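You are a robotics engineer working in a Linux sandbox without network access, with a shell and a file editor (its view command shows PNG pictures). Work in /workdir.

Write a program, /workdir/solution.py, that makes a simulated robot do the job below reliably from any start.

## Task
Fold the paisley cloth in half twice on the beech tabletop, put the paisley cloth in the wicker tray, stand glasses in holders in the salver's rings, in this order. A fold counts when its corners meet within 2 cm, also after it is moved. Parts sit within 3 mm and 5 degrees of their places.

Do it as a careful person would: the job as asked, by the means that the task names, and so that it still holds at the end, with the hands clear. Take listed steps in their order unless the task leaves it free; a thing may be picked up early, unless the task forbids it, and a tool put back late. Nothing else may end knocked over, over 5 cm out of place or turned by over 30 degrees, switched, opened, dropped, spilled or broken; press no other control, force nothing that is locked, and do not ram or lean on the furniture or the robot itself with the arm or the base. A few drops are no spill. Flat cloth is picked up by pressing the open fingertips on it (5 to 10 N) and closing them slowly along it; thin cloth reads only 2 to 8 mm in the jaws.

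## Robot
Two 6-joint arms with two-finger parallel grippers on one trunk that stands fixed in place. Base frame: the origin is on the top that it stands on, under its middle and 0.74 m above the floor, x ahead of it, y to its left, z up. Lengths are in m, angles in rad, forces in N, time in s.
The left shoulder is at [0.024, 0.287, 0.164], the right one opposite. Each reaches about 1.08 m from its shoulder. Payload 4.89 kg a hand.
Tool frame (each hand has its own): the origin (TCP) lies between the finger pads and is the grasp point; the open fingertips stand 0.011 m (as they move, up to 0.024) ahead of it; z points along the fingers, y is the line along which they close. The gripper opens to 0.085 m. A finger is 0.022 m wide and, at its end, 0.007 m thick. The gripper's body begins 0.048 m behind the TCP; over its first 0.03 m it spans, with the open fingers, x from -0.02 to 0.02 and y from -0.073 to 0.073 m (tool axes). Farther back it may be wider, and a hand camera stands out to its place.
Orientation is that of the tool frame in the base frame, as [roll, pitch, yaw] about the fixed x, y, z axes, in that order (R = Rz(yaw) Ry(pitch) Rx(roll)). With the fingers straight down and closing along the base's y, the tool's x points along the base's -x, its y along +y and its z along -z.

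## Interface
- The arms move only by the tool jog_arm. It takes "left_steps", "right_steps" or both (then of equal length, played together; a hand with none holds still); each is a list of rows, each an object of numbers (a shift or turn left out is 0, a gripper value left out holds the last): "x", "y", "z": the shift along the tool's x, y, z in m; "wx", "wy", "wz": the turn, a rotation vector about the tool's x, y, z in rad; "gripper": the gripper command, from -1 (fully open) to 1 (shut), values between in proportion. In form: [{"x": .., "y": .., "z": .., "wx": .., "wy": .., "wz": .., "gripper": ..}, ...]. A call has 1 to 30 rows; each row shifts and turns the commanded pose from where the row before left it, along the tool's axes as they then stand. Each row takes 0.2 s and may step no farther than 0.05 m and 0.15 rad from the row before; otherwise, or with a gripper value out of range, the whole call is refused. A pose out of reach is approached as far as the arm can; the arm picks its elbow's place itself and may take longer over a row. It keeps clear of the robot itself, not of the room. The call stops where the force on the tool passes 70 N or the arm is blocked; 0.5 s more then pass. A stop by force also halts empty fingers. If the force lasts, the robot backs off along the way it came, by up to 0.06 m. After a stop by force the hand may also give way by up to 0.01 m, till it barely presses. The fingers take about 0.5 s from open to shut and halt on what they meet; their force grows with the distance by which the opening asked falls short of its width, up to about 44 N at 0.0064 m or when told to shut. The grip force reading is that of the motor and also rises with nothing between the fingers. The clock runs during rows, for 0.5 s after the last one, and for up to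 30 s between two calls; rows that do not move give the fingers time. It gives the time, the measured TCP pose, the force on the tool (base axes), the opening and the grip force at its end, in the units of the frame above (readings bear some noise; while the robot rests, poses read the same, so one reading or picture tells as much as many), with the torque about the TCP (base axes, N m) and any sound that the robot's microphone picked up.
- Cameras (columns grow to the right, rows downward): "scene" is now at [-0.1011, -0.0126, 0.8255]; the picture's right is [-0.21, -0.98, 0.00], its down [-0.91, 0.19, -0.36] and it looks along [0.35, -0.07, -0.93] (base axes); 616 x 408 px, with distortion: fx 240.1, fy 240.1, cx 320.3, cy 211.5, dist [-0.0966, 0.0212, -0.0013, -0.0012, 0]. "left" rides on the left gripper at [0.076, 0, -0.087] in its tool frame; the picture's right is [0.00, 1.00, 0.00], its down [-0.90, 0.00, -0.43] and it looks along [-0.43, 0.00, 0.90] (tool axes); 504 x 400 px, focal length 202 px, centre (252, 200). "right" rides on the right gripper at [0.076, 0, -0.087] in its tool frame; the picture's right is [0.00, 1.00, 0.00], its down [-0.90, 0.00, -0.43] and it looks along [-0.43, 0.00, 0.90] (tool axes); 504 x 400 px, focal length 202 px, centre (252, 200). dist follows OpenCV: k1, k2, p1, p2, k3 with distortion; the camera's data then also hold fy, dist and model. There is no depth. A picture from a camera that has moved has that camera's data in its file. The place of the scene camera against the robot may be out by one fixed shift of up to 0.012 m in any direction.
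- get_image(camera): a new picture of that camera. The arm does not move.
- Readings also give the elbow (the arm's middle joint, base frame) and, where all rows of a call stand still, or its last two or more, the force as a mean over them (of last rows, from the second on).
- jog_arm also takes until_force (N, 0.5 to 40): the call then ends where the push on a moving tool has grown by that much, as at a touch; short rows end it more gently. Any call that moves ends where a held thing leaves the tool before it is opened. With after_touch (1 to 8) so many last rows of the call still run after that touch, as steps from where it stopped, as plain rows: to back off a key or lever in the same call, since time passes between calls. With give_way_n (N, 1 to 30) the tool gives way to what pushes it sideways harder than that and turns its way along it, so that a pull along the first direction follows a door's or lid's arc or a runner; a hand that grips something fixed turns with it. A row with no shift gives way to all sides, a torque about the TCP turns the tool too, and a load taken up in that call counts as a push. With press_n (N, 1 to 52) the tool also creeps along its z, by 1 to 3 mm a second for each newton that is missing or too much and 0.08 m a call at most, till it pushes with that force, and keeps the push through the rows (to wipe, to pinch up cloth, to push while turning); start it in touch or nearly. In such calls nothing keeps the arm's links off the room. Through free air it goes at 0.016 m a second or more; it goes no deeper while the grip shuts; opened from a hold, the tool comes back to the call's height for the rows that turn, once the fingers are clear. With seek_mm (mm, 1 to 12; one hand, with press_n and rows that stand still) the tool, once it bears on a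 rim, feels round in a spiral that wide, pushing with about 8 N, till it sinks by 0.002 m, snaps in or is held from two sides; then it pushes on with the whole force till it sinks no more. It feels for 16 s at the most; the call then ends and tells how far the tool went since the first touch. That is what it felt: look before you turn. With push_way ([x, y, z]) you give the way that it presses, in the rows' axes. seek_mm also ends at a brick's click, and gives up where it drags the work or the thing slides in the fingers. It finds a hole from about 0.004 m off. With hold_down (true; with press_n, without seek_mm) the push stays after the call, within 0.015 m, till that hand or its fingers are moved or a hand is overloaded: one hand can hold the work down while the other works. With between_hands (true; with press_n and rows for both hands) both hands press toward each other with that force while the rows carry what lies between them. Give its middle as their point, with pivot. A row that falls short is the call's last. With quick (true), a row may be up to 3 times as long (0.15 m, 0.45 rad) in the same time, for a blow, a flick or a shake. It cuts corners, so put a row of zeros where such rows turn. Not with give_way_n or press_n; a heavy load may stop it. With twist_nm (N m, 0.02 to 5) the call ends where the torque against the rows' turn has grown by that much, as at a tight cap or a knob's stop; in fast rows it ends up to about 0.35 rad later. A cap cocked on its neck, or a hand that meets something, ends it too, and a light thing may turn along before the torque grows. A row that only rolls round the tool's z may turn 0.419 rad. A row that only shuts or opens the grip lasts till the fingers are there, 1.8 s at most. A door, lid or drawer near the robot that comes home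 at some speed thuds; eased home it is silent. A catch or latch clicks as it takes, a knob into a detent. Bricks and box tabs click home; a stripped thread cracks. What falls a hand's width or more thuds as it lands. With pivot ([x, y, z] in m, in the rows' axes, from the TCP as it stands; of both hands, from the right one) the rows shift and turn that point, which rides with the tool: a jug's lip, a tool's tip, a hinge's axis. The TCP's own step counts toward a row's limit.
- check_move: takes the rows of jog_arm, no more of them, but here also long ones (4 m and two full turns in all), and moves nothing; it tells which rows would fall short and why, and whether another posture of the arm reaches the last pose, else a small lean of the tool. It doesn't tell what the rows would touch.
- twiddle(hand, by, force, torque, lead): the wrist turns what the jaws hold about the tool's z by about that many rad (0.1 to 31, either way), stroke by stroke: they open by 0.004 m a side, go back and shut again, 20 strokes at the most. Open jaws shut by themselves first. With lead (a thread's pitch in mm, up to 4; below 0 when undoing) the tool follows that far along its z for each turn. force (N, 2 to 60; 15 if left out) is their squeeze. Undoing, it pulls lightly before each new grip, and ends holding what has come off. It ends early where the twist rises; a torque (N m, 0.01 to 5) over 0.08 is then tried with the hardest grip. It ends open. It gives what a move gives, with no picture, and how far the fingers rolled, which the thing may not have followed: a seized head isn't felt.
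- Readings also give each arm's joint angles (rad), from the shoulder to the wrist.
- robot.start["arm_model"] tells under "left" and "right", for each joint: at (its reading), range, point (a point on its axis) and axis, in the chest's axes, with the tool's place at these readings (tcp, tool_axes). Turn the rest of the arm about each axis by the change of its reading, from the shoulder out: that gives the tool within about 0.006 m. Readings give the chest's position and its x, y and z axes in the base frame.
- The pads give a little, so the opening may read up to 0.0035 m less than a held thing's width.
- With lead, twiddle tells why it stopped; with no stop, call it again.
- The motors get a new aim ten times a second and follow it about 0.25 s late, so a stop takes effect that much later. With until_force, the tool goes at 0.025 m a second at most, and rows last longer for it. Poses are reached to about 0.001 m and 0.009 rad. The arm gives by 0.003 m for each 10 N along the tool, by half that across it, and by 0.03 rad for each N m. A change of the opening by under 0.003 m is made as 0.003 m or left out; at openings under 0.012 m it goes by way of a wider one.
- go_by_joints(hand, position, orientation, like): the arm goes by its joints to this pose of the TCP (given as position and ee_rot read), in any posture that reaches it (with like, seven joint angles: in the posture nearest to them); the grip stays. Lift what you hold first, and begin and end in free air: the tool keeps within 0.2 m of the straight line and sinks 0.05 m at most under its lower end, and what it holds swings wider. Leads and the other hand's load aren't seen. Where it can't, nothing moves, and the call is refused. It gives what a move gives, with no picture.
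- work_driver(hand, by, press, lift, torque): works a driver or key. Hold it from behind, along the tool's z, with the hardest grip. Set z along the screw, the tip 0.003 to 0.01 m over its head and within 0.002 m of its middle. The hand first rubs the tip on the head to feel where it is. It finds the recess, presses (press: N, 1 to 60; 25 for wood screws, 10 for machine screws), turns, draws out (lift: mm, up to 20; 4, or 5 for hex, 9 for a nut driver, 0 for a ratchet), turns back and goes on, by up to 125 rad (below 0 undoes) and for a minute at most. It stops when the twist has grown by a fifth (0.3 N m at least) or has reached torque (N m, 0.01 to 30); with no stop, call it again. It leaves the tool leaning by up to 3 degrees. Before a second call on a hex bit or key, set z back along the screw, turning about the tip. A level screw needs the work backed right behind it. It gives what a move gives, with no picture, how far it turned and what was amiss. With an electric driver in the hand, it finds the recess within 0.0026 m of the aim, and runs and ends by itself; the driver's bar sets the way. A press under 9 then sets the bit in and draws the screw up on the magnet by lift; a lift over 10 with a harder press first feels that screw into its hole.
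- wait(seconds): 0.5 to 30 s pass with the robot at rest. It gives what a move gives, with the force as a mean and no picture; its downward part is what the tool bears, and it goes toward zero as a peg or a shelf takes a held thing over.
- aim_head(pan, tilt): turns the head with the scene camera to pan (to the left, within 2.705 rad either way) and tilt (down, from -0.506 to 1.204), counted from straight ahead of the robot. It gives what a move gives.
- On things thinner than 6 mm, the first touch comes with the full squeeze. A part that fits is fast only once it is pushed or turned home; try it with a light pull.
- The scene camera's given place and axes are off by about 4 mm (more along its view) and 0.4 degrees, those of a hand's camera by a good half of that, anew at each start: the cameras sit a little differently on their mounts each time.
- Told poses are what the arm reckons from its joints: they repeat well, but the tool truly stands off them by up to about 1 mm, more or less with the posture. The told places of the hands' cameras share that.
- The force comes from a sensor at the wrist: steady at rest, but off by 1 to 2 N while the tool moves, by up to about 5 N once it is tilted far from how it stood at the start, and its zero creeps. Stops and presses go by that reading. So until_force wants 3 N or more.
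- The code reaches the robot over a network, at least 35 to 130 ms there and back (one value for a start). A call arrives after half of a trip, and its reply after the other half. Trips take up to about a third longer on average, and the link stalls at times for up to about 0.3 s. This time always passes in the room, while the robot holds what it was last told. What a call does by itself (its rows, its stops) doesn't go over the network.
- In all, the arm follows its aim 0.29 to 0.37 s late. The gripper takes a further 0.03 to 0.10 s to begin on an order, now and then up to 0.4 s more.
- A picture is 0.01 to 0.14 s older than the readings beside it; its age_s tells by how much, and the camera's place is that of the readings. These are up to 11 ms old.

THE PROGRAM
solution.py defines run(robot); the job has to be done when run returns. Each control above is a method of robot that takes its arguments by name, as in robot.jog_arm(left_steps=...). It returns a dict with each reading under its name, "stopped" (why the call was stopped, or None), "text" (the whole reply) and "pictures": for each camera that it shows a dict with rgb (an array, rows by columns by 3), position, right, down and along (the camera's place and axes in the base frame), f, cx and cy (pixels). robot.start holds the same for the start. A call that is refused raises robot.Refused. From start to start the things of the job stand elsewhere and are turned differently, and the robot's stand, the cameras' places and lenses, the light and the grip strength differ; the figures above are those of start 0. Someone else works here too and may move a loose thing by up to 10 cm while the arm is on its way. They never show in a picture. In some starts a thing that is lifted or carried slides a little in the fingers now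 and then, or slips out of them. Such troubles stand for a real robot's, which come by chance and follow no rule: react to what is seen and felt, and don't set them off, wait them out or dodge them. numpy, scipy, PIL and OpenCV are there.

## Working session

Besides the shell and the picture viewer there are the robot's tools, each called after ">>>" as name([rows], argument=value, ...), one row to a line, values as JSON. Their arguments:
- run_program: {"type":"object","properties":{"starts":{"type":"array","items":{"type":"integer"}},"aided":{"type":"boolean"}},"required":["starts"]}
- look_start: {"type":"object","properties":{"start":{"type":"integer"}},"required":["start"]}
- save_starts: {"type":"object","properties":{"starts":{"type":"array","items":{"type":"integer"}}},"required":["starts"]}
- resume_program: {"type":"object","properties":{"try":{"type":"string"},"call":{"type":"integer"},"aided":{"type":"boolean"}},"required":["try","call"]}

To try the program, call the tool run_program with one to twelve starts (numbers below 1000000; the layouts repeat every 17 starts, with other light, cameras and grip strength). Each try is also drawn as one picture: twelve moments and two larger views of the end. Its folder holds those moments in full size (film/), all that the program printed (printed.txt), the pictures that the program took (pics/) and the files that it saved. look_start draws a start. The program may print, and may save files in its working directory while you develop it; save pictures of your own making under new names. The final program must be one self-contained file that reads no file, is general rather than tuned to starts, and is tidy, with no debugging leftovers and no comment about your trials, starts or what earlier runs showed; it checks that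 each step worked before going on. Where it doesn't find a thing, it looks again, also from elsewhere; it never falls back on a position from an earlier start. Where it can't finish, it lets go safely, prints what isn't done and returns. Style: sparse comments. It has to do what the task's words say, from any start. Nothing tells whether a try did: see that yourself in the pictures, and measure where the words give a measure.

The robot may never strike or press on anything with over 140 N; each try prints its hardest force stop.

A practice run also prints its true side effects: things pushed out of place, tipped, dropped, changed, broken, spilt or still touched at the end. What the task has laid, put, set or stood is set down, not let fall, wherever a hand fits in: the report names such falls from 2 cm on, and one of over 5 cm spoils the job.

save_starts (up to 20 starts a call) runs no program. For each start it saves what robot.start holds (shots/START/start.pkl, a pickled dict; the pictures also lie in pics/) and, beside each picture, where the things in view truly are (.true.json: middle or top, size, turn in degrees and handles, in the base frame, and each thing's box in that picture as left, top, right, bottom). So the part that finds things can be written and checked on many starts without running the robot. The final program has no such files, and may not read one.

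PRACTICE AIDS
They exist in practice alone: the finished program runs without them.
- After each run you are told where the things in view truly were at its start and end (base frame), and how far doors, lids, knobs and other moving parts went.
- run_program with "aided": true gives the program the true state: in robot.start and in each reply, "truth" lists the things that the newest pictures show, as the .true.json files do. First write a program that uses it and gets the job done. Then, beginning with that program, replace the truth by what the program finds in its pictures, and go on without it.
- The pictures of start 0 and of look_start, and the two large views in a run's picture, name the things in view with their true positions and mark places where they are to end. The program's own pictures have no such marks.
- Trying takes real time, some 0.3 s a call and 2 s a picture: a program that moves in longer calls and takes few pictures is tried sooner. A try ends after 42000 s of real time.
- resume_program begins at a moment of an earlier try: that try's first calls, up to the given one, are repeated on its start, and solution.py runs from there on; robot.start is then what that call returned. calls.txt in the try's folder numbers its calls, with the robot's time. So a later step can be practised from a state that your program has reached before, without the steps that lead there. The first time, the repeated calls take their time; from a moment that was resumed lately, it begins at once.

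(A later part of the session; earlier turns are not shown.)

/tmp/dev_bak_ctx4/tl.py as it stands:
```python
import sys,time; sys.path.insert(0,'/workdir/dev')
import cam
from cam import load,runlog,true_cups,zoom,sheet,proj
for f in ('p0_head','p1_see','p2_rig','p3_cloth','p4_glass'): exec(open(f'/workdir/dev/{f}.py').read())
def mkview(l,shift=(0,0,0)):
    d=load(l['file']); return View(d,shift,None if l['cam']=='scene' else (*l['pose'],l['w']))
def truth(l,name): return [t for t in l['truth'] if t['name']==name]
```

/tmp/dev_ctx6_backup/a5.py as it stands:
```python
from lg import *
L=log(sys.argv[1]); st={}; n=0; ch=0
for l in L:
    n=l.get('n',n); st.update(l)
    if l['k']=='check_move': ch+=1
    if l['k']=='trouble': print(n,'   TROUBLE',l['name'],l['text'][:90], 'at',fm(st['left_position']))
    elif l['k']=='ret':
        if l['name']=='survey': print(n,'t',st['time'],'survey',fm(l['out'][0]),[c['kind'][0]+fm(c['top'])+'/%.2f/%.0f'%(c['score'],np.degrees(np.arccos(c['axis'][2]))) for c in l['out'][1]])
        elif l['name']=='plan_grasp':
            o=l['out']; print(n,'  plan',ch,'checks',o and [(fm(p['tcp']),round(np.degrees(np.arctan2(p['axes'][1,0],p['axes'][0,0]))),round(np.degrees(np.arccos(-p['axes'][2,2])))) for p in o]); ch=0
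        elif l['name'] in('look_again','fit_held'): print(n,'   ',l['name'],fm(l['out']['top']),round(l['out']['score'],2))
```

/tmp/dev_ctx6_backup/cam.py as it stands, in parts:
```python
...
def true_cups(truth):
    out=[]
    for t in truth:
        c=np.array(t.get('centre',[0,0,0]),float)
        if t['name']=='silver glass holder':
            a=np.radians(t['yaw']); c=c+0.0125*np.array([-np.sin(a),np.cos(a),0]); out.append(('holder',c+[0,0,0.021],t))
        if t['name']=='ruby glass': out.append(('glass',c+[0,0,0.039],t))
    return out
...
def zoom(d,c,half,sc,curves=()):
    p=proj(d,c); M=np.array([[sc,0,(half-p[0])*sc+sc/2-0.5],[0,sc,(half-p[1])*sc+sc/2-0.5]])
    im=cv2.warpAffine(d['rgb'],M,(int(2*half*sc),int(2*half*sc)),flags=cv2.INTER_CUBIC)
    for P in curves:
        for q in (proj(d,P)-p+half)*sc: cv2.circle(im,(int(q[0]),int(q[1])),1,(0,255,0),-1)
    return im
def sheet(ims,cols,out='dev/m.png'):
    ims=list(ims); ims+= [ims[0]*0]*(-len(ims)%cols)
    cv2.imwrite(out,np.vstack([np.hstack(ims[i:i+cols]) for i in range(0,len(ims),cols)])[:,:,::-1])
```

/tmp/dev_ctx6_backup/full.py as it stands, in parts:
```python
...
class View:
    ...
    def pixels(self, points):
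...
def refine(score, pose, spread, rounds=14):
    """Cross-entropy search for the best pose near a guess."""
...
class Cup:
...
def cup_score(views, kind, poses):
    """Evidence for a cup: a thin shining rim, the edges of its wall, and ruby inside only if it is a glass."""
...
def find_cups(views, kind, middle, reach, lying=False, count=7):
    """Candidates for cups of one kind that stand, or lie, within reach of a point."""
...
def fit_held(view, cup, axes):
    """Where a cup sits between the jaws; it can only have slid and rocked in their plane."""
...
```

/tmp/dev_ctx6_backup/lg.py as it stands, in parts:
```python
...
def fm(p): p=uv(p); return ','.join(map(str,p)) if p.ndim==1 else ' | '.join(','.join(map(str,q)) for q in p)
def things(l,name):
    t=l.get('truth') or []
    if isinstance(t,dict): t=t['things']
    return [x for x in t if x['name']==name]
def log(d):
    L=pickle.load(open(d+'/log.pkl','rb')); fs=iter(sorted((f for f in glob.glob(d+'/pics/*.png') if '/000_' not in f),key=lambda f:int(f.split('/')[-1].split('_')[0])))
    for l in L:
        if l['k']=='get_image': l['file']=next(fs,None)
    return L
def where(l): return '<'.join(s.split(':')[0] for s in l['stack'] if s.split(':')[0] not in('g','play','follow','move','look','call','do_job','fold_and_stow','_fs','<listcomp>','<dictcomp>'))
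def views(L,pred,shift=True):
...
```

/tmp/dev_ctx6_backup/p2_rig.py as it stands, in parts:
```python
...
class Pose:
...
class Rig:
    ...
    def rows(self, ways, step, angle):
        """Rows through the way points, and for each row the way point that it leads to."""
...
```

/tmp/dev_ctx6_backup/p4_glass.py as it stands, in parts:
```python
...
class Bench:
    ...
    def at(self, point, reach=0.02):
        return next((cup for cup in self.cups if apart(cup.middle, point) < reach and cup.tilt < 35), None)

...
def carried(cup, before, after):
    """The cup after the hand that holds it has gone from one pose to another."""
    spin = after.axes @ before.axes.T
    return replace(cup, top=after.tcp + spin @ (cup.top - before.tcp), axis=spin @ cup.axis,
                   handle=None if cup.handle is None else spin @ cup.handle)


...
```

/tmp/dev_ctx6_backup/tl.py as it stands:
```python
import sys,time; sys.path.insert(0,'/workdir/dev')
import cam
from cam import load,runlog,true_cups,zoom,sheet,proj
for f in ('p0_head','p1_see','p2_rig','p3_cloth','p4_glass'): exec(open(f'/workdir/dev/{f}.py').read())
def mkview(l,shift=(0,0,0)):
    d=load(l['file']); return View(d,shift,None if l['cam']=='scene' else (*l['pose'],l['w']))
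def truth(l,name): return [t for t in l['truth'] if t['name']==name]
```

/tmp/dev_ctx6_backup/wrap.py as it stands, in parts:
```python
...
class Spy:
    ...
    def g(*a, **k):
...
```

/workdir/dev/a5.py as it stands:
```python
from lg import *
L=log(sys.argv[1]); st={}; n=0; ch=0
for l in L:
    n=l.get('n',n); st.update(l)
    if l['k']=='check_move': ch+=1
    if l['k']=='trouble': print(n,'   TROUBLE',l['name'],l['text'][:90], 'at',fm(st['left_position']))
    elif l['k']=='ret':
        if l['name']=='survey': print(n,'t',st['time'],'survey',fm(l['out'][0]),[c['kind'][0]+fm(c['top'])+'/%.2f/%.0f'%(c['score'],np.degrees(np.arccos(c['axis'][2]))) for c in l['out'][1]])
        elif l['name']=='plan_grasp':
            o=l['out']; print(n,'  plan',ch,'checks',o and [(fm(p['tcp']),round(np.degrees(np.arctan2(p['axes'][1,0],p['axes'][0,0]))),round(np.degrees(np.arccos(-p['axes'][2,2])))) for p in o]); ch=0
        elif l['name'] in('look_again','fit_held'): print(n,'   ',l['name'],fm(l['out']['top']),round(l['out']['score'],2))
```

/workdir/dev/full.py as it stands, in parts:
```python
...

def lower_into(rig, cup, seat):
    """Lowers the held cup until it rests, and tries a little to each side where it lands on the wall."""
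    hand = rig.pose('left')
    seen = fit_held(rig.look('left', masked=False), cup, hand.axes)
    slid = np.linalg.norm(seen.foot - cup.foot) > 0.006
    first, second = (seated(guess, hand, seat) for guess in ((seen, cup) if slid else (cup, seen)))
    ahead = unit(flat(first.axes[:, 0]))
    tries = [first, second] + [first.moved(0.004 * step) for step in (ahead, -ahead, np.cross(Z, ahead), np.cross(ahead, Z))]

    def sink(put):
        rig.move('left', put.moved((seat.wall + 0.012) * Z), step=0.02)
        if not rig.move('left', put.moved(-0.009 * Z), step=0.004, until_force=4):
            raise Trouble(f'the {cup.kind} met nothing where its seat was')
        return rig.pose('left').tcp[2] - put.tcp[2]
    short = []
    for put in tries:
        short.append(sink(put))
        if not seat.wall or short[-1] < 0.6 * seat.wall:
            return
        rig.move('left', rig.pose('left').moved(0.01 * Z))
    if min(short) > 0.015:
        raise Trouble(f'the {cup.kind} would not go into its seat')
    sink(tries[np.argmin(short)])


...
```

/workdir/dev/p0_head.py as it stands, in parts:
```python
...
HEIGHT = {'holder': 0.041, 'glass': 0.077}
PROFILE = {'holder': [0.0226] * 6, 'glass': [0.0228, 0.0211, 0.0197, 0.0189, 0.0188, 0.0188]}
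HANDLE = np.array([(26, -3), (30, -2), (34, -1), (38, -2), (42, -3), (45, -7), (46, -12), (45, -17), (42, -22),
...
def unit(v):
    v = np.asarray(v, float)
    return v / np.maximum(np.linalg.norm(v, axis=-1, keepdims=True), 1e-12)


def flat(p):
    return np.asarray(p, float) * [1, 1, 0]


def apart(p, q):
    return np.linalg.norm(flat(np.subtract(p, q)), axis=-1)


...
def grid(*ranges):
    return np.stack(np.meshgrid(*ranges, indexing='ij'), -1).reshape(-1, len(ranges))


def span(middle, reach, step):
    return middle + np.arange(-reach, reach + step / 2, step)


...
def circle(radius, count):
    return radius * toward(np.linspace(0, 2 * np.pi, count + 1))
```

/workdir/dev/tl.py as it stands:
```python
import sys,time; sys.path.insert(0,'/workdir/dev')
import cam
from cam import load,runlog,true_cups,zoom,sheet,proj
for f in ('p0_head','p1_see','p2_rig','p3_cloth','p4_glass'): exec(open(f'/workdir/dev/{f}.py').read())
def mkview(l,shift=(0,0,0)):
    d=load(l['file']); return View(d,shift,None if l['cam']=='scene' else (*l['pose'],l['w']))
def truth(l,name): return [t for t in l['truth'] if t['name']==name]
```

```bash
cd /workdir/dev; sed -i 's/\brise(rig/lift(rig/g' p3_cloth.py; cat > a9.py <<'E'
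from lg import *
from scipy.spatial.transform import Rotation as R
# held cup in the hand's frame through each transfer
for d in sys.argv[1:]:
    try: L=log(d)
    except Exception as e: continue
    st={}; rows=[]; cur=None
    for l in L:
        st.update(l)
        if l['k']=='ret' and l['name']=='fit_held' and cur is not None:
            cur.append('FIT %.2f'%l['out']['score'])
        if 'n' not in l or l['k'] not in('jog_arm','get_image'): continue
        w=where(l)
        if 'transfer' not in w or 'check_seat' in w: continue
        for h in ('left','right'):
            if not .03<st[h+'_grip_width']<.051: continue
            A=R.from_euler('xyz',st[h+'_ee_rot']).as_matrix(); p=np.array(st[h+'_position'])
            cs=things(l,'silver glass holder')+things(l,'ruby glass')
            if not cs: continue
            t=min(cs,key=lambda t:np.linalg.norm(np.array(t['centre'])-p+[0,0,.015])+.02*(t['name'][0]=='s'))
            if w.startswith('grip<take'): cur=[t['name'][:4]]; rows.append(cur)
            if cur is None: continue
            q=np.round(1000*(np.array(t['centre'])-p)@A).astype(int)
            cur.append('%s(%s)%s'%(w[:4],','.join(map(str,q)),'' if t.get('tilt',0)<3 else 't%d'%t['tilt']))
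    if rows: print('==',d)
    for r in rows: print('  ',' '.join(r)[:230])
E
python3 a9.py $(cd ..; ls -d runs/01[4569]* runs/020*) | cut -c1-230; python3 - <<'E'
from lg import *
L=log('runs/020_start4')
t=[l['truth'] for l in L if l.get('truth')][-1]
for x in (t['things'] if isinstance(t,dict) else t): print(x)
E
```

```text
== runs/014_start0
   silv grip(10,8,12) tran(10,9,12) lowe(10,9,12) FIT 1.05 sink(10,9,12) sink(10,8,12)
   silv grip(-7,8,14) tran(-7,8,14) lowe(-7,8,14) FIT 1.04 sink(-7,7,14) sink(-7,8,14)
   silv grip(-8,10,14)t18 tran(-8,10,15) lowe(-8,10,15) FIT 1.13 sink(-8,10,15) sink(-8,10,15)
   ruby grip(5,-1,32) tran(5,0,33) lowe(5,0,33) FIT 1.08 sink(5,-1,32) sink(5,0,32)
   ruby grip(0,0,36) tran(17,-2,31)t20 lowe(17,-2,31)t20 FIT 0.75 sink(27,-3,21)t22 sink(28,-3,21)t22
   ruby grip(5,-1,32) tran(5,-1,32) lowe(5,-1,32) FIT 1.12 sink(5,0,32) sink(5,-1,32)
   ruby grip(6,-1,34) tran(6,0,33) lowe(6,0,33) FIT 1.11 sink(6,-1,34) sink(6,0,34)
== runs/014_start12
   ruby grip(11,1,19)t86 tran(11,1,19)t4 lowe(11,1,19)t4 FIT 1.04 sink(10,1,18)t5 sink(11,2,18)t4
   silv grip(9,8,12) tran(8,8,12) lowe(8,8,12) FIT 0.94 sink(8,9,12) sink(8,9,12)
   silv grip(12,-5,11) tran(12,-5,11) lowe(12,-5,11) FIT 0.73 sink(11,-5,11) sink(12,-5,11)
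   silv grip(12,-5,11) tran(11,-5,11) lowe(11,-5,11) FIT 0.80 sink(12,-5,11) sink(12,-5,11)
   ruby grip(3,0,35) tran(3,0,35) lowe(3,0,35) FIT 1.24 sink(4,-1,35) sink(4,0,35)
   ruby grip(4,0,35) tran(5,0,36) lowe(5,0,36) FIT 1.23 sink(5,0,35) sink(4,0,35)
   ruby grip(5,0,34) tran(4,0,34) lowe(4,0,34) FIT 1.21 sink(4,0,34) sink(4,0,35)
== runs/015_start2
   silv grip(-9,10,16) tran(-5,9,16)
   silv grip(-8,11,14) tran(-8,10,15) lowe(-8,10,15) FIT 0.82 sink(-7,9,15)t5 sink(-7,9,15)t5 tran(-7,10,15)
   silv grip(-8,11,15) tran(-7,11,15) lowe(-7,11,15) FIT 0.83 sink(-7,11,15) sink(-7,11,15)
   silv grip(9,10,11) tran(9,10,11) lowe(9,10,11) FIT 0.94 sink(9,10,11) sink(9,10,11)
   silv grip(11,9,11) tran(11,9,11) lowe(11,9,11) FIT 1.07 sink(11,9,12) sink(11,9,11)
   ruby grip(6,1,31) tran(8,0,29) lowe(8,0,29) FIT 1.00 sink(8,-1,29)t3 sink(9,1,30)t3 lowe(9,0,29)t3 sink(8,0,30) sink(7,0,30)
   ruby grip(7,1,33) tran(6,0,32) lowe(6,0,32) FIT 1.08 sink(6,0,32) sink(6,0,33)
   ruby grip(6,1,34) tran(6,0,33) lowe(6,0,33) FIT 1.11 sink(5,0,34) sink(6,0,34)
== runs/015_start4
   silv grip(8,9,11) tran(8,9,11) lowe(8,9,11) FIT 0.73 sink(8,9,11) sink(8,9,11)
   silv grip(-8,6,15) tran(-9,7,16) lowe(-9,7,16) FIT 0.70 sink(-9,7,16)t5 sink(-9,7,15)t5 lowe(-9,7,15)t5 sink(-8,6,15) sink(-9,6,15)
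   silv grip(11,-4,9) tran(11,-4,10)t23 tran(11,-4,9) lowe(11,-4,9) FIT 0.80 sink(11,-4,9) sink(10,-4,9)
   ruby grip(4,0,34) tran(7,-2,34)t6 lowe(7,-2,34)t6 FIT 0.84 sink(7,-2,34)t6 sink(7,-3,33)t7 lowe(7,-3,33)t7 sink(7,-3,34)t5 sink(7,-3,34)t4
   ruby grip(4,-1,35) tran(3,0,36) lowe(3,0,36) FIT 1.10 sink(4,-1,35) sink(4,-1,35)
   ruby grip(5,-1,35) tran(3,-1,35) lowe(3,-1,35) FIT 1.10 sink(4,0,35) sink(5,0,35)
== runs/016_start2
   silv grip(-8,-8,17) tran(-1,-8,15)t11
   silv grip(-7,-7,16)t17 tran(-6,-9,15) lowe(-6,-9,15) FIT 0.91 sink(-6,-8,14) sink(-6,-8,13) lowe(-6,-9,13) sink(-5,-8,13) sink(-6,-8,14)
   silv grip(10,9,10) tran(10,9,10) lowe(10,9,10) FIT 1.04 sink(10,9,11) sink(10,9,10)
   silv grip(10,9,11) tran(12,9,15)t4 lowe(12,9,15)t4 FIT 1.03 sink(12,9,15)t4 sink(12,9,15)t3 lowe(12,9,15)t3 sink(12,9,15) sink(12,9,15)
   ruby grip(9,1,28) tran(12,1,26) lowe(12,1,26) FIT 1.00 sink(11,1,28) sink(11,1,27)
   ruby grip(5,1,33) tran(6,1,33) lowe(6,1,33) FIT 1.12 sink(6,1,33) sink(6,1,33)
   ruby grip(6,1,32) tran(5,0,32) lowe(5,0,32) FIT 1.11 sink(6,1,33) sink(6,1,33)
== runs/016_start4
   silv grip(-7,-5,16) tran(5,-8,14)t8
== runs/020_start2
   silv grip(10,9,9) tran(11,9,9) lowe(11,9,9) FIT 0.83 sink(10,9,9) sink(10,9,9)
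   silv grip(11,9,10) tran(11,9,10) lowe(10,9,10) FIT 1.04 sink(12,9,10) sink(10,9,10)
   silv grip(10,10,11) tran(10,9,11) lowe(10,9,11) FIT 1.04 sink(10,9,11) sink(10,9,11)
   ruby grip(8,1,31) tran(9,1,30) lowe(9,1,30) FIT 0.96 sink(9,1,30) sink(9,1,31)
   ruby grip(5,0,32) tran(5,1,32) lowe(5,1,32) FIT 1.05 sink(5,1,32) sink(5,1,32)
   ruby grip(7,1,31)
== runs/020_start4
   silv grip(9,7,10) tran(9,8,10) lowe(9,8,10) FIT 0.79 sink(9,8,10) sink(9,8,9)t3
   silv grip(9,7,10) tran(7,8,9) lowe(7,8,9) FIT 0.64 sink(7,8,9) sink(8,8,9)
   silv grip(8,9,11) tran(7,8,11) lowe(7,8,11) FIT 0.80 sink(7,9,10) sink(7,9,11)
   ruby grip(8,0,34) tran(8,0,34) lowe(8,0,34) FIT 0.99 sink(8,-1,34) sink(8,-1,34)
   ruby grip(5,-1,35) tran(4,0,35) lowe(4,0,35) FIT 1.11 sink(4,0,34) sink(4,0,35)
{'name': 'paisley cloth', 'centre': [0.328, 0.078, 0.001], 'corners': [[0.308, 0.324, 0.001], [0.084, 0.122, 0.001], [0.35, -0.18, 0.001], [0.574, 0.022, 0.001]], 'top_z': 0.002, 'own_corners': [[0.35, -0.18, 0.001], [0.574, 0.022, 0.001], [0.308, 0.324, 0.001], [0.084, 0.122, 0.001]], 'lies_open': 1.0}
{'name': 'beech tabletop', 'top': [0.141, 0.071, 0.0], 'size': [0.78, 1.18], 'yaw': -45.0}
{'name': 'tea salver', 'centre': [0.228, -0.349, 0.006], 'size': [0.234, 0.104, 0.011], 'yaw': 62.0, 'tilt': 0, 'foot_top_z': [0.0, 0.011]}
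{'name': 'silver glass holder', 'centre': [0.239, -0.356, 0.025], 'size': [0.047, 0.072, 0.042], 'yaw': 60.0, 'tilt': 0, 'foot_top_z': [0.004, 0.046]}
{'name': 'ruby glass', 'centre': [-0.003, -0.173, 0.047], 'size': [0.047, 0.045, 0.078], 'yaw': 45.0, 'tilt': 0, 'foot_top_z': [0.008, 0.086]}
{'name': 'silver glass holder', 'centre': [0.175, -0.368, 0.025], 'size': [0.047, 0.072, 0.042], 'yaw': 75.0, 'tilt': 0, 'foot_top_z': [0.004, 0.046]}
{'name': 'ruby glass', 'centre': [0.229, -0.35, 0.051], 'size': [0.047, 0.045, 0.078], 'yaw': 45.0, 'tilt': 0, 'foot_top_z': [0.012, 0.09]}
{'name': 'silver glass holder', 'centre': [0.205, -0.413, 0.025], 'size': [0.047, 0.072, 0.042], 'yaw': 100.0, 'tilt': 0, 'foot_top_z': [0.004, 0.046]}
{'name': 'ruby glass', 'centre': [0.193, -0.414, 0.051], 'size': [0.047, 0.045, 0.078], 'yaw': 45.0, 'tilt': 0, 'foot_top_z': [0.012, 0.09]}
{'name': 'tea glass board', 'centre': [0.085, -0.156, 0.004], 'size': [0.23, 0.17, 0.008], 'yaw': 45.0, 'tilt': 0, 'foot_top_z': [0.0, 0.008]}
```

```bash
cd /workdir/dev; cat > t26.py <<'E'
from lg import *
import tl
from tl import *
# holder/glass rim radius against true height, in near views
items=[]
for d in ['014_start0','014_start12','015_start2','015_start4','016_start2','020_start2','020_start4']:
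    L=log('runs/'+d)
    ls=[l for l in L if l['k']=='get_image' and (where(l).startswith('take') or where(l).startswith('look_down<check_seat'))][:14]
    vs=views(L,lambda l:any(l is x for x in ls))
    for l,v in zip(ls,vs):
        for kind,top,t in true_cups(things(l,'silver glass holder')+things(l,'ruby glass')):
            if t['tilt']>1: continue
            if kind=='holder' and any(apart(top,g['centre'])<.02 for g in things(l,'ruby glass')): continue
            px=v.pixels(top[None,None])[0,0]
            if 60<px[0]<440 and 40<px[1]<330 and v.at(v.clear,top+circle(.024,12)[None]).min()>.9: items.append((d,v,kind,top))
print(len(items))
for kind in ('holder','glass'):
    rows=[]
    for d,v,k,top in items:
        if k!=kind: continue
        best=[]
        for r in np.arange(.0215,.0251,.0005):
            tl.PROFILE[kind]=[r]*6 if kind=='holder' else [r, 0.0211, 0.0197, 0.0189, 0.0188, 0.0188]
            P=np.c_[top+grid(span(0,.003,.0005),span(0,.003,.0005),[0]),np.tile(Z,(169,1))]
            s=cup_score([v],kind,P); best.append((s.max(),r,*(P[np.argmax(s),:2]-top[:2])))
        rows.append((*max(best),np.linalg.norm(v.origin-top)))
    rows=np.array(rows); print(kind,len(rows),'radius',np.percentile(rows[:,1],[10,50,90])*1000,'score',np.percentile(rows[:,0],[10,50,90]),'off',rows[:,2:4].mean(0)*1000,rows[:,2:4].std(0)*1000)
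    for lo,hi in ((0,.15),(.15,.2),(.2,.4)):
        m=(rows[:,4]>lo)&(rows[:,4]<hi); print('  ',lo,m.sum(),rows[m,1].mean()*1000,rows[m,1].std()*1000)
E
time python3 t26.py; python3 a5.py runs/020_start4 | head -40 | cut -c1-260
```

```text
123
holder 87 radius [21.5 22.  23. ] score [0.4081 0.8393 1.0299] off [1.4138 0.592 ] [1.5924 1.7739]
   0 22 22.318181818181824 0.8054565975758804
   0.15 42 22.190476190476186 0.3926767262493014
   0.2 23 22.391304347826093 0.6908803731335094
glass 36 radius [22. 23. 23.] score [0.8745 1.1222 1.2696] off [1.0694 0.6389] [1.3393 1.1643]
   0 10 22.649999999999995 0.5024937810560449
   0.15 14 22.642857142857142 0.34992710611188294
   0.2 12 22.70833333333333 0.5187458165828643
45 t 78.2 survey -62,-371,0 ['g26,-121,85/1.41/0', 'g-49,-122,87/1.39/0', 'g-124,-122,85/1.36/0', 'h26,-201,47/0.93/0', 'h-124,-202,47/0.84/0', 'h-49,-201,45/0.79/0']
54 t 110.0 survey -62,-371,0 ['g-49,-122,86/1.40/1', 'g26,-122,87/1.35/0', 'g-124,-122,85/1.33/0', 'h26,-201,48/0.95/0', 'h-49,-201,44/0.85/0', 'h-123,-202,47/0.82/0']
57   plan 18 checks [('28,-204,43', -5, 22), ('-134,-369,40', 20, 22)]
80     look_again 27,-201,46 0.95
82     look_again 27,-201,47 0.95
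86     fit_held -143,-365,62 0.79
193 t 235.8 survey -62,-370,0 ['g-49,-121,86/1.40/0', 'g26,-122,88/1.38/0', 'g-124,-122,86/1.30/1', 'h-46,-202,49/1.07/0', 'h-123,-202,48/0.85/0', 'h4,-330,27/0.59/82']
196   plan 101 checks [('-44,-204,44', -5, 22), ('-134,-367,40', 25, 22)]
218     look_again -49,-202,46 1.07
220     look_again -49,-202,46 1.07
224     fit_held -147,-364,66 0.64
233 t 275.6 survey -84,-407,0 ['g-49,-122,87/1.45/0', 'g26,-122,87/1.38/0', 'g-124,-122,86/1.31/0', 'h-141,-375,41/0.96/0', 'h-155,-431,44/0.93/0', 'h-123,-202,48/0.85/0']
236   plan 22 checks [('-122,-203,44', 0, 12), ('-82,-408,40', 15, 12)]
242     look_again -125,-202,45 0.85
244     look_again -125,-202,46 0.85
248     fit_held -87,-408,63 0.8
257 t 315.9 survey -84,-407,0 ['g-124,-121,86/1.31/0', 'g-49,-122,87/1.23/0', 'g26,-121,87/1.00/0', 'h-154,-430,46/0.94/0', 'h-141,-374,42/0.94/0', 'h-83,-409,46/0.84/0']
475   plan 221 checks None
475    TROUBLE transfer no way was found to move the holder at -95,-276,243
483 t 355.1 survey -84,-407,0 ['g-124,-121,85/1.34/0', 'g-48,-122,88/1.21/0', 'g27,-121,86/1.04/1', 'h-141,-375,41/1.01/0', 'h-155,-431,45/0.90/0', 'h-83,-409,45/0.79/0']
701   plan 220 checks None
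701    TROUBLE transfer no way was found to move the holder at -95,-275,243
709 t 394.6 survey -84,-407,0 ['g-124,-122,87/1.36/0', 'g-49,-121,86/1.27/0', 'g26,-122,87/1.04/0', 'h-141,-375,42/0.98/0', 'h-155,-431,43/0.92/0', 'h-83,-408,47/0.82/0']
712   plan 5 checks [('28,-124,82', -5, 22), ('-153,-434,84', -5, 22)]
732     look_again -156,-431,43 0.92
736     look_again 26,-121,86 1.04
738     look_again 26,-122,87 1.04
742     fit_held -155,-431,135 0.99
751 t 452.5 survey -85,-408,0 ['g-124,-121,85/1.32/0', 'g-49,-121,86/1.20/0', 'h-141,-375,41/0.92/0', 'g-156,-432,86/0.89/3', 'h-84,-410,44/0.84/0']
927   plan 195 checks None
927    TROUBLE transfer no way was found to move the holder at -95,-276,243
935 t 486.9 survey -84,-408,0 ['g-124,-122,87/1.27/0', 'g-49,-122,87/1.11/0', 'h-141,-374,42/1.05/0', 'h-84,-409,45/0.88/0', 'g-156,-432,86/0.77/0']
1110   plan 177 checks None
1110    TROUBLE transfer no way was found to move the holder at -134,-275,243
1118 t 523.1 survey -84,-409,0 ['g-124,-122,87/1.32/0', 'g-49,-122,87/1.12/0', 'h-141,-374,44/1.03/0', 'h-84,-409,45/0.86/0', 'g-154,-431,88/0.74/0']
1121   plan 5 checks [('-47,-123,83', 15, 12), ('-82,-410,84', 15, 12)]
1124     look_again -84,-411,41 0.86
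1127     look_again -49,-122,87 1.12
1129     look_again -49,-122,86 1.12
1133     fit_held -85,-411,135 1.11
real	0m8.051s
user	0m6.941s
sys	0m1.226s
```

```bash
cd /workdir/dev; sed -i "s/PROFILE = {'holder': \[0.0226\] \* 6, 'glass': \[0.0228,/PROFILE = {'holder': [0.0222] * 6, 'glass': [0.0227,/" p0_head.py; cat > t27.py <<'E'
from lg import *
from tl import *
import cv2
L=log('runs/020_start4')
ls=[l for l in L if l['k']=='get_image' and 88<l['n']<194]
vs=views(L,lambda l:any(l is x for x in ls))
t=min(things(ls[0],'silver glass holder'),key=lambda t:apart(t['centre'],[.17,-.35,0])); print(t)
c=np.array(t['centre']); tiles=[]
for l,v in zip(ls,vs):
    px=v.pixels(c[None,None])[0,0]
    cups=[find_cups([v],'holder',c,.05,False,3)]
    print(l['n'],where(l),fm(v.origin),px.round(),[(fm(k.top),round(k.score,2),round(k.tilt)) for k in cups[0]][:2])
    tiles.append(zoom(v.picture,c,45,3))
sheet(tiles,6,'/tmp/m.png')
for k in range(0,len(vs)-1,2):
    print(ls[k]['n'],[(fm(q.top),round(q.score,2),round(q.tilt)) for q in find_cups(vs[k:k+2],'holder',c,.05,False,3)])
E
python3 t27.py
```

```text
{'name': 'silver glass holder', 'centre': [0.176, -0.361, 0.03], 'size': [0.047, 0.072, 0.042], 'yaw': 70.0, 'tilt': 11, 'foot_top_z': [0.002, 0.059]}
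92 look_down<two_views<survey<persist -47,-204,297 [212. 232.] [('-136,-371,44', 0.69, 12), ('-129,-342,42', 0.27, 0)]
95 look_down<two_views<survey<persist -11,-248,327 [339. 184.] [('-139,-367,40', 0.47, 0), ('-123,-337,54', 0.32, 0)]
103 look_down<two_views<study<survey<persist -163,-345,207 [248. 161.] [('-137,-368,54', 0.63, 0), ('-79,-366,50', 0.39, 0)]
129 look_down<two_views<study<survey<persist -13,-276,256 [261. 144.] [('-134,-368,50', 0.62, 13), ('-125,-343,52', 0.36, 0)]
132 look_down<two_views<survey<persist -58,-328,297 [197. 148.] [('-136,-369,45', 0.74, 0), ('-106,-399,40', 0.26, 0)]
138 look_down<two_views<survey<persist 20,-310,314 [256. 183.] [('-139,-371,40', 0.55, 0), ('-104,-398,46', 0.3, 0)]
146 look_down<two_views<study<survey<persist -166,-342,206 [247. 166.] [('-138,-369,54', 0.72, 0), ('-78,-367,47', 0.37, 0)]
181 look_down<two_views<study<survey<persist -21,-255,251 [263. 147.] [('-136,-370,46', 0.69, 13), ('-112,-332,47', 0.27, 0)]
184 look_down<two_views<survey<persist 159,-204,296 [ 26. 188.] [('-138,-374,44', 0.53, 12), ('-102,-352,47', 0.27, 0)]
187 look_down<two_views<survey<persist 208,-234,327 [271. 296.] [('-107,-361,40', 0.39, 0), ('-128,-367,49', 0.54, 11)]
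190 look_down<two_views<study<survey<persist 38,-339,207 [ 45. 132.] [('-134,-369,46', 0.53, 0), ('-148,-408,48', 0.28, 0)]
193 look_down<two_views<study<survey<persist 85,-373,237 [226. 275.] [('-131,-369,49', 0.65, 12), ('-102,-402,50', 0.31, 0)]
92 [('-136,-371,44', 0.6, 11), ('-127,-339,47', 0.23, 0), ('-106,-335,47', 0.15, 0)]
103 [('-138,-369,41', 0.47, 0), ('-69,-373,40', 0.2, 0), ('-125,-342,53', 0.19, 0)]
132 [('-137,-370,43', 0.59, 0), ('-106,-399,44', 0.24, 0), ('-104,-338,49', 0.16, 0)]
146 [('-138,-369,41', 0.45, 0), ('-79,-367,49', 0.22, 0), ('-131,-345,46', 0.17, 0)]
184 [('-137,-375,44', 0.31, 0), ('-106,-345,44', 0.25, 0), ('-108,-400,45', 0.21, 0)]
190 [('-139,-370,40', 0.37, 0), ('-106,-402,46', 0.24, 0), ('-125,-325,52', 0.2, 0)]
```

View /tmp/m.png

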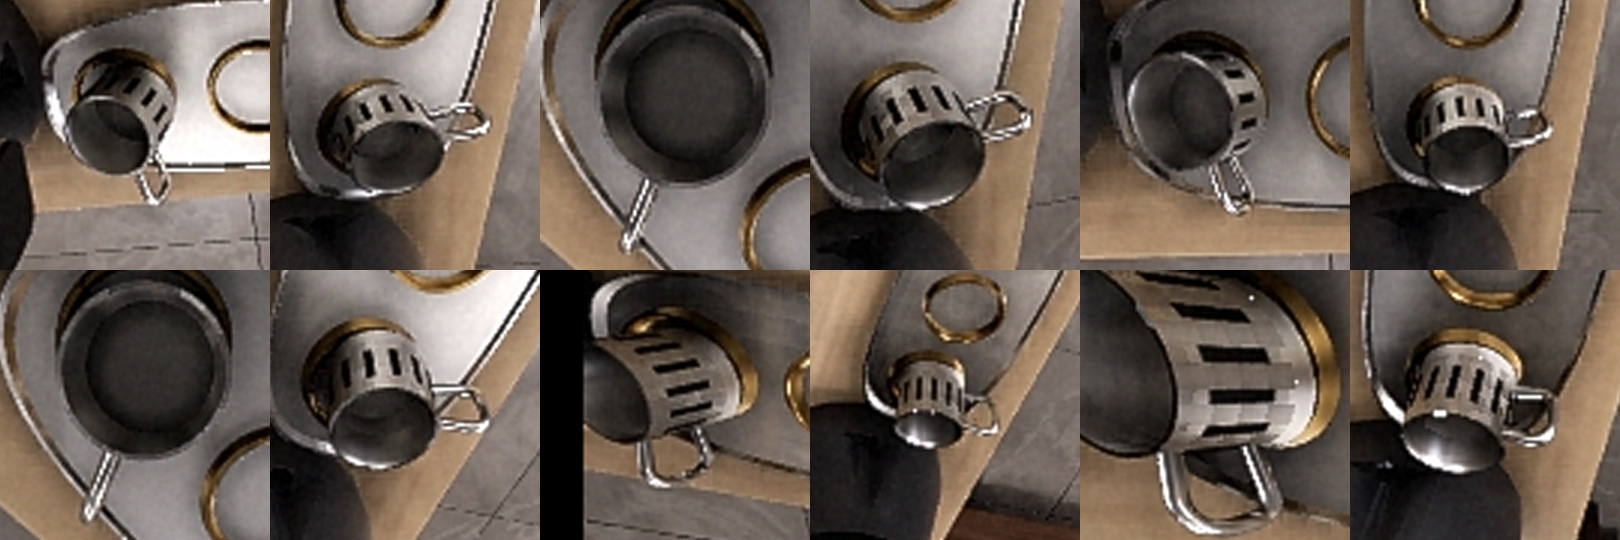

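```bash
cd /workdir/dev; python3 - <<'E'
from lg import *
L=log('runs/020_start2'); st={}
idx=[i for i,l in enumerate(L) if l['k']=='trouble'][0]
k=0
for l in L[idx-12:idx+14]:
    st.update(l)
    if l['k']=='check_move': continue
    if 'n' in l: print(l['n'],l['k'],where(l),'t',st.get('time'),'L',fm(st['left_position']),st['left_grip_width'],(l.get('stopped') or '')[:150],[(fm(t['centre']),t['tilt'],t['yaw']) for t in things(l,'ruby glass')], l.get('sound'))
    else: print('   ',l['k'],l['name'],l.get('text'))
print([l['text'] for l in L[idx-12:idx+3] if l.get('stopped')][0][:1500])
for l in L[:idx][::-1]:
    if l['k']=='ret' and l['name']=='plan_grasp': print([(fm(p['tcp'])) for p in l['out']]); break
E
cat ../runs/020_start2/printed.txt | head; ls ../runs/020_start2
```

```text
    ret plan_grasp None
    trouble transfer no way was found to move the glass
814 jog_arm grip<let_go<persist t 424.3 L -116,-376,134 0.0848  [('-124,-120,47', 0, 45.0), ('-49,-120,47', 0, 45.0), ('-135,-361,51', 0, 44.0)] None
815 jog_arm let_go<persist t 425.3 L -116,-376,150 0.0848  [('-124,-120,47', 0, 45.0), ('-49,-120,47', 0, 45.0), ('-135,-361,51', 0, 44.0)] None
817 jog_arm look_down<two_views<survey<persist t 427.7 L -75,-279,214 0.0848  [('-124,-120,47', 0, 45.0), ('-49,-120,47', 0, 45.0), ('-135,-361,51', 0, 44.0)] None
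818 get_image look_down<two_views<survey<persist t 427.7 L -75,-279,214 0.0848  [('-124,-120,47', 0, 45.0), ('-49,-120,47', 0, 45.0), ('-135,-361,51', 0, 44.0)] None
820 jog_arm look_down<two_views<survey<persist t 431.8 L -101,-246,243 0.0848  [('-124,-120,47', 0, 45.0), ('-49,-120,47', 0, 45.0), ('-135,-361,51', 0, 44.0)] None
821 get_image look_down<two_views<survey<persist t 431.8 L -101,-246,243 0.0848  [('-124,-120,47', 0, 45.0), ('-49,-120,47', 0, 45.0), ('-135,-361,51', 0, 44.0)] None
    ret near None
Trying again: no way was found to move the glass.
Trying again: a move was stopped: stopped in row 6 (left hand): the held thing left the tool; the commanded pose is now the measured one.
Trying again: no way was found to move the glass.
Trying again: no way was found to move the glass.
Trying again: no way was found to move the glass.
Trying again: no way was found to move the glass.
Trying again: no way was found to move the glass.
Trying again: no way was found to move the glass.
Trying again: no way was found to move the glass.
Trying again: no way was found to move the glass.
calls.txt
film
film.png
log.pkl
pics
printed.txt
solution.pyTraceback (most recent call last):
  File "<stdin>", line 10, in <module>
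IndexError: list index out of range
```

```bash
cd /workdir/dev; python3 a5.py runs/020_start2 | cut -c1-250 | head -48; python3 - <<'E'
from lg import *
L=log('runs/020_start2'); st={}
idx=[i for i,l in enumerate(L) if 'left the tool' in (l.get('stopped') or '')][0]
for l in L[idx-8:idx+14]:
    st.update(l)
    if l['k']=='check_move': continue
    if 'n' in l: print(l['n'],l['k'],where(l),'t',st.get('time'),'L',fm(st['left_position']),st['left_grip_width'],[(fm(t['centre']),t['tilt'],t['yaw']) for t in things(l,'ruby glass')], l.get('sound'))
print(L[idx]['text'][:700])
E
```

```text
99 t 97.0 survey -62,-359,0 ['g-50,-119,85/1.16/0', 'g25,-119,86/1.15/0', 'g-125,-118,83/1.14/1', 'h25,-199,48/0.87/0', 'h-50,-198,47/0.83/0', 'h-123,-199,52/0.81/0']
108 t 132.3 survey -62,-359,0 ['g25,-119,86/1.13/0', 'g-49,-119,85/1.13/0', 'g-125,-118,83/1.11/0', 'h25,-198,47/0.85/0', 'h-50,-198,47/0.81/0', 'h-123,-199,52/0.78/0']
111   plan 68 checks [('27,-201,42', 0, 22), ('-134,-360,40', 25, 22)]
128     look_again 25,-198,45 0.85
130     look_again 25,-198,45 0.85
134     fit_held -140,-358,63 0.83
143 t 176.9 survey -61,-359,0 ['g25,-119,86/1.14/0', 'g-49,-119,85/1.14/0', 'g-125,-119,83/1.12/1', 'h-134,-357,48/0.90/0', 'h-50,-199,48/0.83/0', 'h-124,-199,51/0.79/0']
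146   plan 17 checks [('-49,-200,44', 0, 12), ('-60,-361,40', 0, 12)]
152     look_again -50,-199,46 0.83
154     look_again -50,-199,46 0.83
158     fit_held -61,-360,65 1.04
167 t 217.5 survey -61,-359,0 ['g-49,-119,85/1.16/0', 'g25,-119,85/1.15/0', 'g-125,-118,83/1.09/0', 'h-134,-358,46/0.86/0', 'h-60,-359,47/0.84/0', 'h-123,-199,51/0.79/0']
170   plan 6 checks [('-122,-200,47', 0, 12), ('15,-361,40', 0, 12)]
176     look_again -124,-199,48 0.79
178     look_again -125,-199,46 0.79
182     fit_held 14,-360,64 1.04
191 t 259.3 survey -60,-359,0 ['g-49,-119,84/1.18/0', 'g25,-119,85/1.15/0', 'g-125,-118,83/1.12/0', 'h14,-360,43/0.87/0', 'h-133,-358,45/0.85/0', 'h-60,-360,44/0.81/0']
194   plan 6 checks [('28,-120,80', 30, 22), ('-131,-359,84', 30, 22)]
204     look_again -135,-360,43 0.85
207     look_again 26,-119,84 1.15
209     look_again 26,-118,83 1.15
213     fit_held -135,-361,136 0.96
231 t 323.8 survey -61,-358,0 ['g-50,-119,84/1.18/0', 'g-125,-118,83/1.12/0', 'h14,-360,43/0.86/0', 'h-60,-359,46/0.85/0', 'g-138,-363,83/0.65/10']
353   plan 140 checks None
589   plan 236 checks None
813   plan 224 checks None
813    TROUBLE transfer no way was found to move the glass at -116,-376,134
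857 t 459.6 survey -60,-359,0 ['g-49,-119,84/1.23/0', 'g-125,-119,83/1.10/0', 'g-135,-360,88/0.93/5', 'h14,-360,44/0.90/0', 'h-60,-359,46/0.81/0']
860   plan 37 checks [('-48,-120,80', 0, 12), ('-59,-360,84', 0, 12)]
863     look_again -61,-360,43 0.81
866     look_again -49,-119,84 1.23
868     look_again -49,-119,84 1.23
872     fit_held -60,-361,134 1.05
923 t 532.0 survey -61,-358,0 ['g-125,-118,83/1.10/0', 'g-60,-360,89/1.05/1', 'h14,-359,45/0.92/0', 'g-135,-359,89/0.84/0']
926   plan 40 checks [('-124,-120,79', 0, 12), ('15,-360,84', 0, 12)]
929     look_again 14,-360,42 0.92
932     look_again -125,-118,83 1.1
934     look_again -125,-118,83 1.1
937    TROUBLE transfer a move was stopped: stopped in row 6 (left hand): the held thing left the tool; the comman at -102,-180,131
993 t 616.3 survey -60,-358,0 ['g-60,-360,89/1.00/0', 'g-247,-114,22/0.92/86', 'g-135,-360,89/0.84/0', 'h14,-360,44/0.84/0']
1028   plan 74 checks None
1086   plan 58 checks None
1147   plan 61 checks None
1147    TROUBLE transfer no way was found to move the glass at -240,-111,153
1181 t 687.7 survey -60,-359,0 ['g-60,-360,89/1.02/0', 'h14,-360,43/0.92/0', 'g-247,-114,23/0.90/86', 'g-136,-360,88/0.76/0']
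1301   plan 140 checks None
1335   plan 34 checks None
1399   plan 64 checks None
931 jog_arm take<transfer<persist t 542.8 L -123,-120,169 0.0644 [('-124,-120,47', 0, 45.0), ('-61,-361,51', 0, 45.0), ('-135,-361,51', 0, 44.0)] None
932 get_image take<transfer<persist t 542.8 L -123,-120,169 0.0644 [('-124,-120,47', 0, 45.0), ('-61,-361,51', 0, 45.0), ('-135,-361,51', 0, 44.0)] None
933 jog_arm take<transfer<persist t 544.8 L -124,-121,123 0.0644 [('-124,-120,47', 0, 45.0), ('-61,-361,51', 0, 45.0), ('-135,-361,51', 0, 44.0)] None
934 get_image take<transfer<persist t 544.8 L -124,-121,123 0.0644 [('-124,-120,47', 0, 45.0), ('-61,-361,51', 0, 45.0), ('-135,-361,51', 0, 44.0)] None
935 jog_arm take<transfer<persist t 548.2 L -124,-119,79 0.0644 [('-124,-120,47', 0, 45.0), ('-61,-361,51', 0, 45.0), ('-135,-361,51', 0, 44.0)] None
936 jog_arm grip<take<transfer<persist t 550.0 L -124,-119,79 0.0455 [('-125,-120,47', 1, 45.0), ('-61,-361,51', 0, 45.0), ('-135,-361,51', 0, 44.0)] None
937 jog_arm transfer<persist t 551.6 L -102,-180,131 0.0 [('-206,-117,22', 87, 98.0), ('-61,-361,51', 0, 45.0), ('-135,-361,51', 0, 44.0)] None
938 jog_arm grip<let_go<persist t 553.2 L -102,-180,132 0.016 [('-211,-122,21', 87, -41.0), ('-61,-361,51', 0, 45.0), ('-135,-361,51', 0, 44.0)] None
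939 jog_arm let_go<persist t 554.2 L -102,-180,150 0.016 [('-211,-122,21', 87, -41.0), ('-61,-361,51', 0, 45.0), ('-135,-361,51', 0, 44.0)] None
941 jog_arm look_down<two_views<survey<persist t 559.3 L -65,-273,212 0.0851 [('-211,-122,21', 87, -41.0), ('-61,-361,51', 0, 45.0), ('-135,-361,51', 0, 44.0)] None
942 get_image look_down<two_views<survey<persist t 559.3 L -65,-273,212 0.0851 [('-211,-122,21', 87, -41.0), ('-61,-361,51', 0, 45.0), ('-135,-361,51', 0, 44.0)] None
944 jog_arm look_down<two_views<survey<persist t 563.4 L -91,-240,243 0.0851 [('-211,-122,21', 87, -41.0), ('-61,-361,51', 0, 45.0), ('-135,-361,51', 0, 44.0)] None
945 get_image look_down<two_views<survey<persist t 563.4 L -91,-240,243 0.0851 [('-211,-122,21', 87, -41.0), ('-61,-361,51', 0, 45.0), ('-135,-361,51', 0, 44.0)] None
time: 551.6
left_position: [0.055, -0.1996, 0.1314]
left_ee_rot: [3.136, 0.213, 0.0]
left_force: [-0.5, 0.2, 0.9]
left_torque: [-0.02, -0.09, 0.01]
left_grip_width: 0.0
left_finger_force: 32.7
left_joint angles: [1.278, 0.386, 0.0, 1.676, 2.004, 1.365, -1.869]
left_elbow: [0.0988, 0.2648, 0.5579]
right_position: [-0.2279, -0.637, 0.2981]
right_ee_rot: [-3.141, 0.003, 0.644]
right_force: [0.8, 0.1, -0.6]
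right_torque: [0.03, 0.1, -0.01]
right_grip_width: 0.0851
right_finger_force: 0.1
right_joint angles: [-2.878, -0.38, 0.0, 1.998, 1.621, 1.569, -0.38]
right_elbow: [0.2141, -0.3847, 0.559]
left joints allow a turn about the tool's z of: [1.047, -4.887]
chest position: [0.0001, -0.0, 0.164]
ch
```

```bash
cd /workdir/dev; cat > t28.py <<'E'
from lg import *
import tl
from tl import *
# held-cup fits against the truth
items=[]
for d in ['014_start0','014_start12','015_start2','015_start4','016_start2','020_start2','020_start4']:
    L=log('runs/'+d); st={}; cup=None; ls=[l for l in L if l['k']=='get_image' and where(l).startswith('lower_into')]
    vs={l['n']:v for l,v in zip(ls,views(L,lambda l:any(l is x for x in ls)))}
    for l in L:
        st.update(l)
        P=lambda: Pose(np.array(st['left_position']),Rotation.from_euler('xyz',st['left_ee_rot']).as_matrix())
        if l['k']=='ret' and l['name']=='look_again' and 'take' in where(l): cup=Cup(**l['out'])
        if l['k']=='jog_arm' and where(l).startswith('grip<take'): pick=P()
        if l['k']=='get_image' and l['n'] in vs:
            hand=P(); v=vs[l['n']]; v.clear=np.ones_like(v.clear)
            ts=[x for x in true_cups(things(l,'silver glass holder')+things(l,'ruby glass')) if x[0]==cup.kind]
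            k,top,t=min(ts,key=lambda x:np.linalg.norm(x[1]-hand.tcp))
            items.append((d,v,carried(cup,pick,hand),hand,top-Z*HEIGHT[k]/2-.0005*Z,t['tilt']))
def held2(view,cup,hand,W=(2,15,25,.3)):
    y=hand.axes[:,1]; fall=unit(y[2]*y-Z); ways=np.array([fall,np.cross(y,fall),y])
    def poses(x):
        spin=Rotation.from_rotvec(x[:,3:]*y)
        return np.c_[hand.tcp+spin.apply(cup.top-hand.tcp)+x[:,:3]@ways,spin.apply(cup.axis)]
    def score(x): return cup_score([view],cup.kind,poses(x))-np.linalg.norm(x*W,axis=1)
    trials=grid(span(.006,.012,.0015),span(0,.006,.002),[0],span(0,.6,.05))
    best,found=refine(score,trials[np.argmax(score(trials))],[.001,.001,.001,.04])
    top,axis=np.split(poses(best[None])[0],2)
    return replace(cup,top=top,axis=axis,score=found),best
if __name__=='__main__':
  for d,v,cup,hand,mid,tilt in items:
    a=fit_held(v,cup,hand.axes); b,x=held2(v,cup,hand)
    f=lambda c:(','.join('%.0f'%q for q in 1000*(c.middle-mid)@np.c_[unit(flat(hand.axes[:,0])),hand.axes[:,1],Z])+' t%.0f'%c.tilt).ljust(14)
    print(d,cup.kind[0],'true t',str(tilt).ljust(2),'dead',f(cup),'old',f(a),'new',f(b),'%.2f'%b.score,np.round(x*[1000,1000,1000,57]))
E
python3 t28.py
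```

```text
Traceback (most recent call last):
  File "/workdir/dev/t28.py", line 16, in <module>
    ts=[x for x in true_cups(things(l,'silver glass holder')+things(l,'ruby glass')) if x[0]==cup.kind]
                                                                                              ^^^^^^^^
AttributeError: 'NoneType' object has no attribute 'kind'
```

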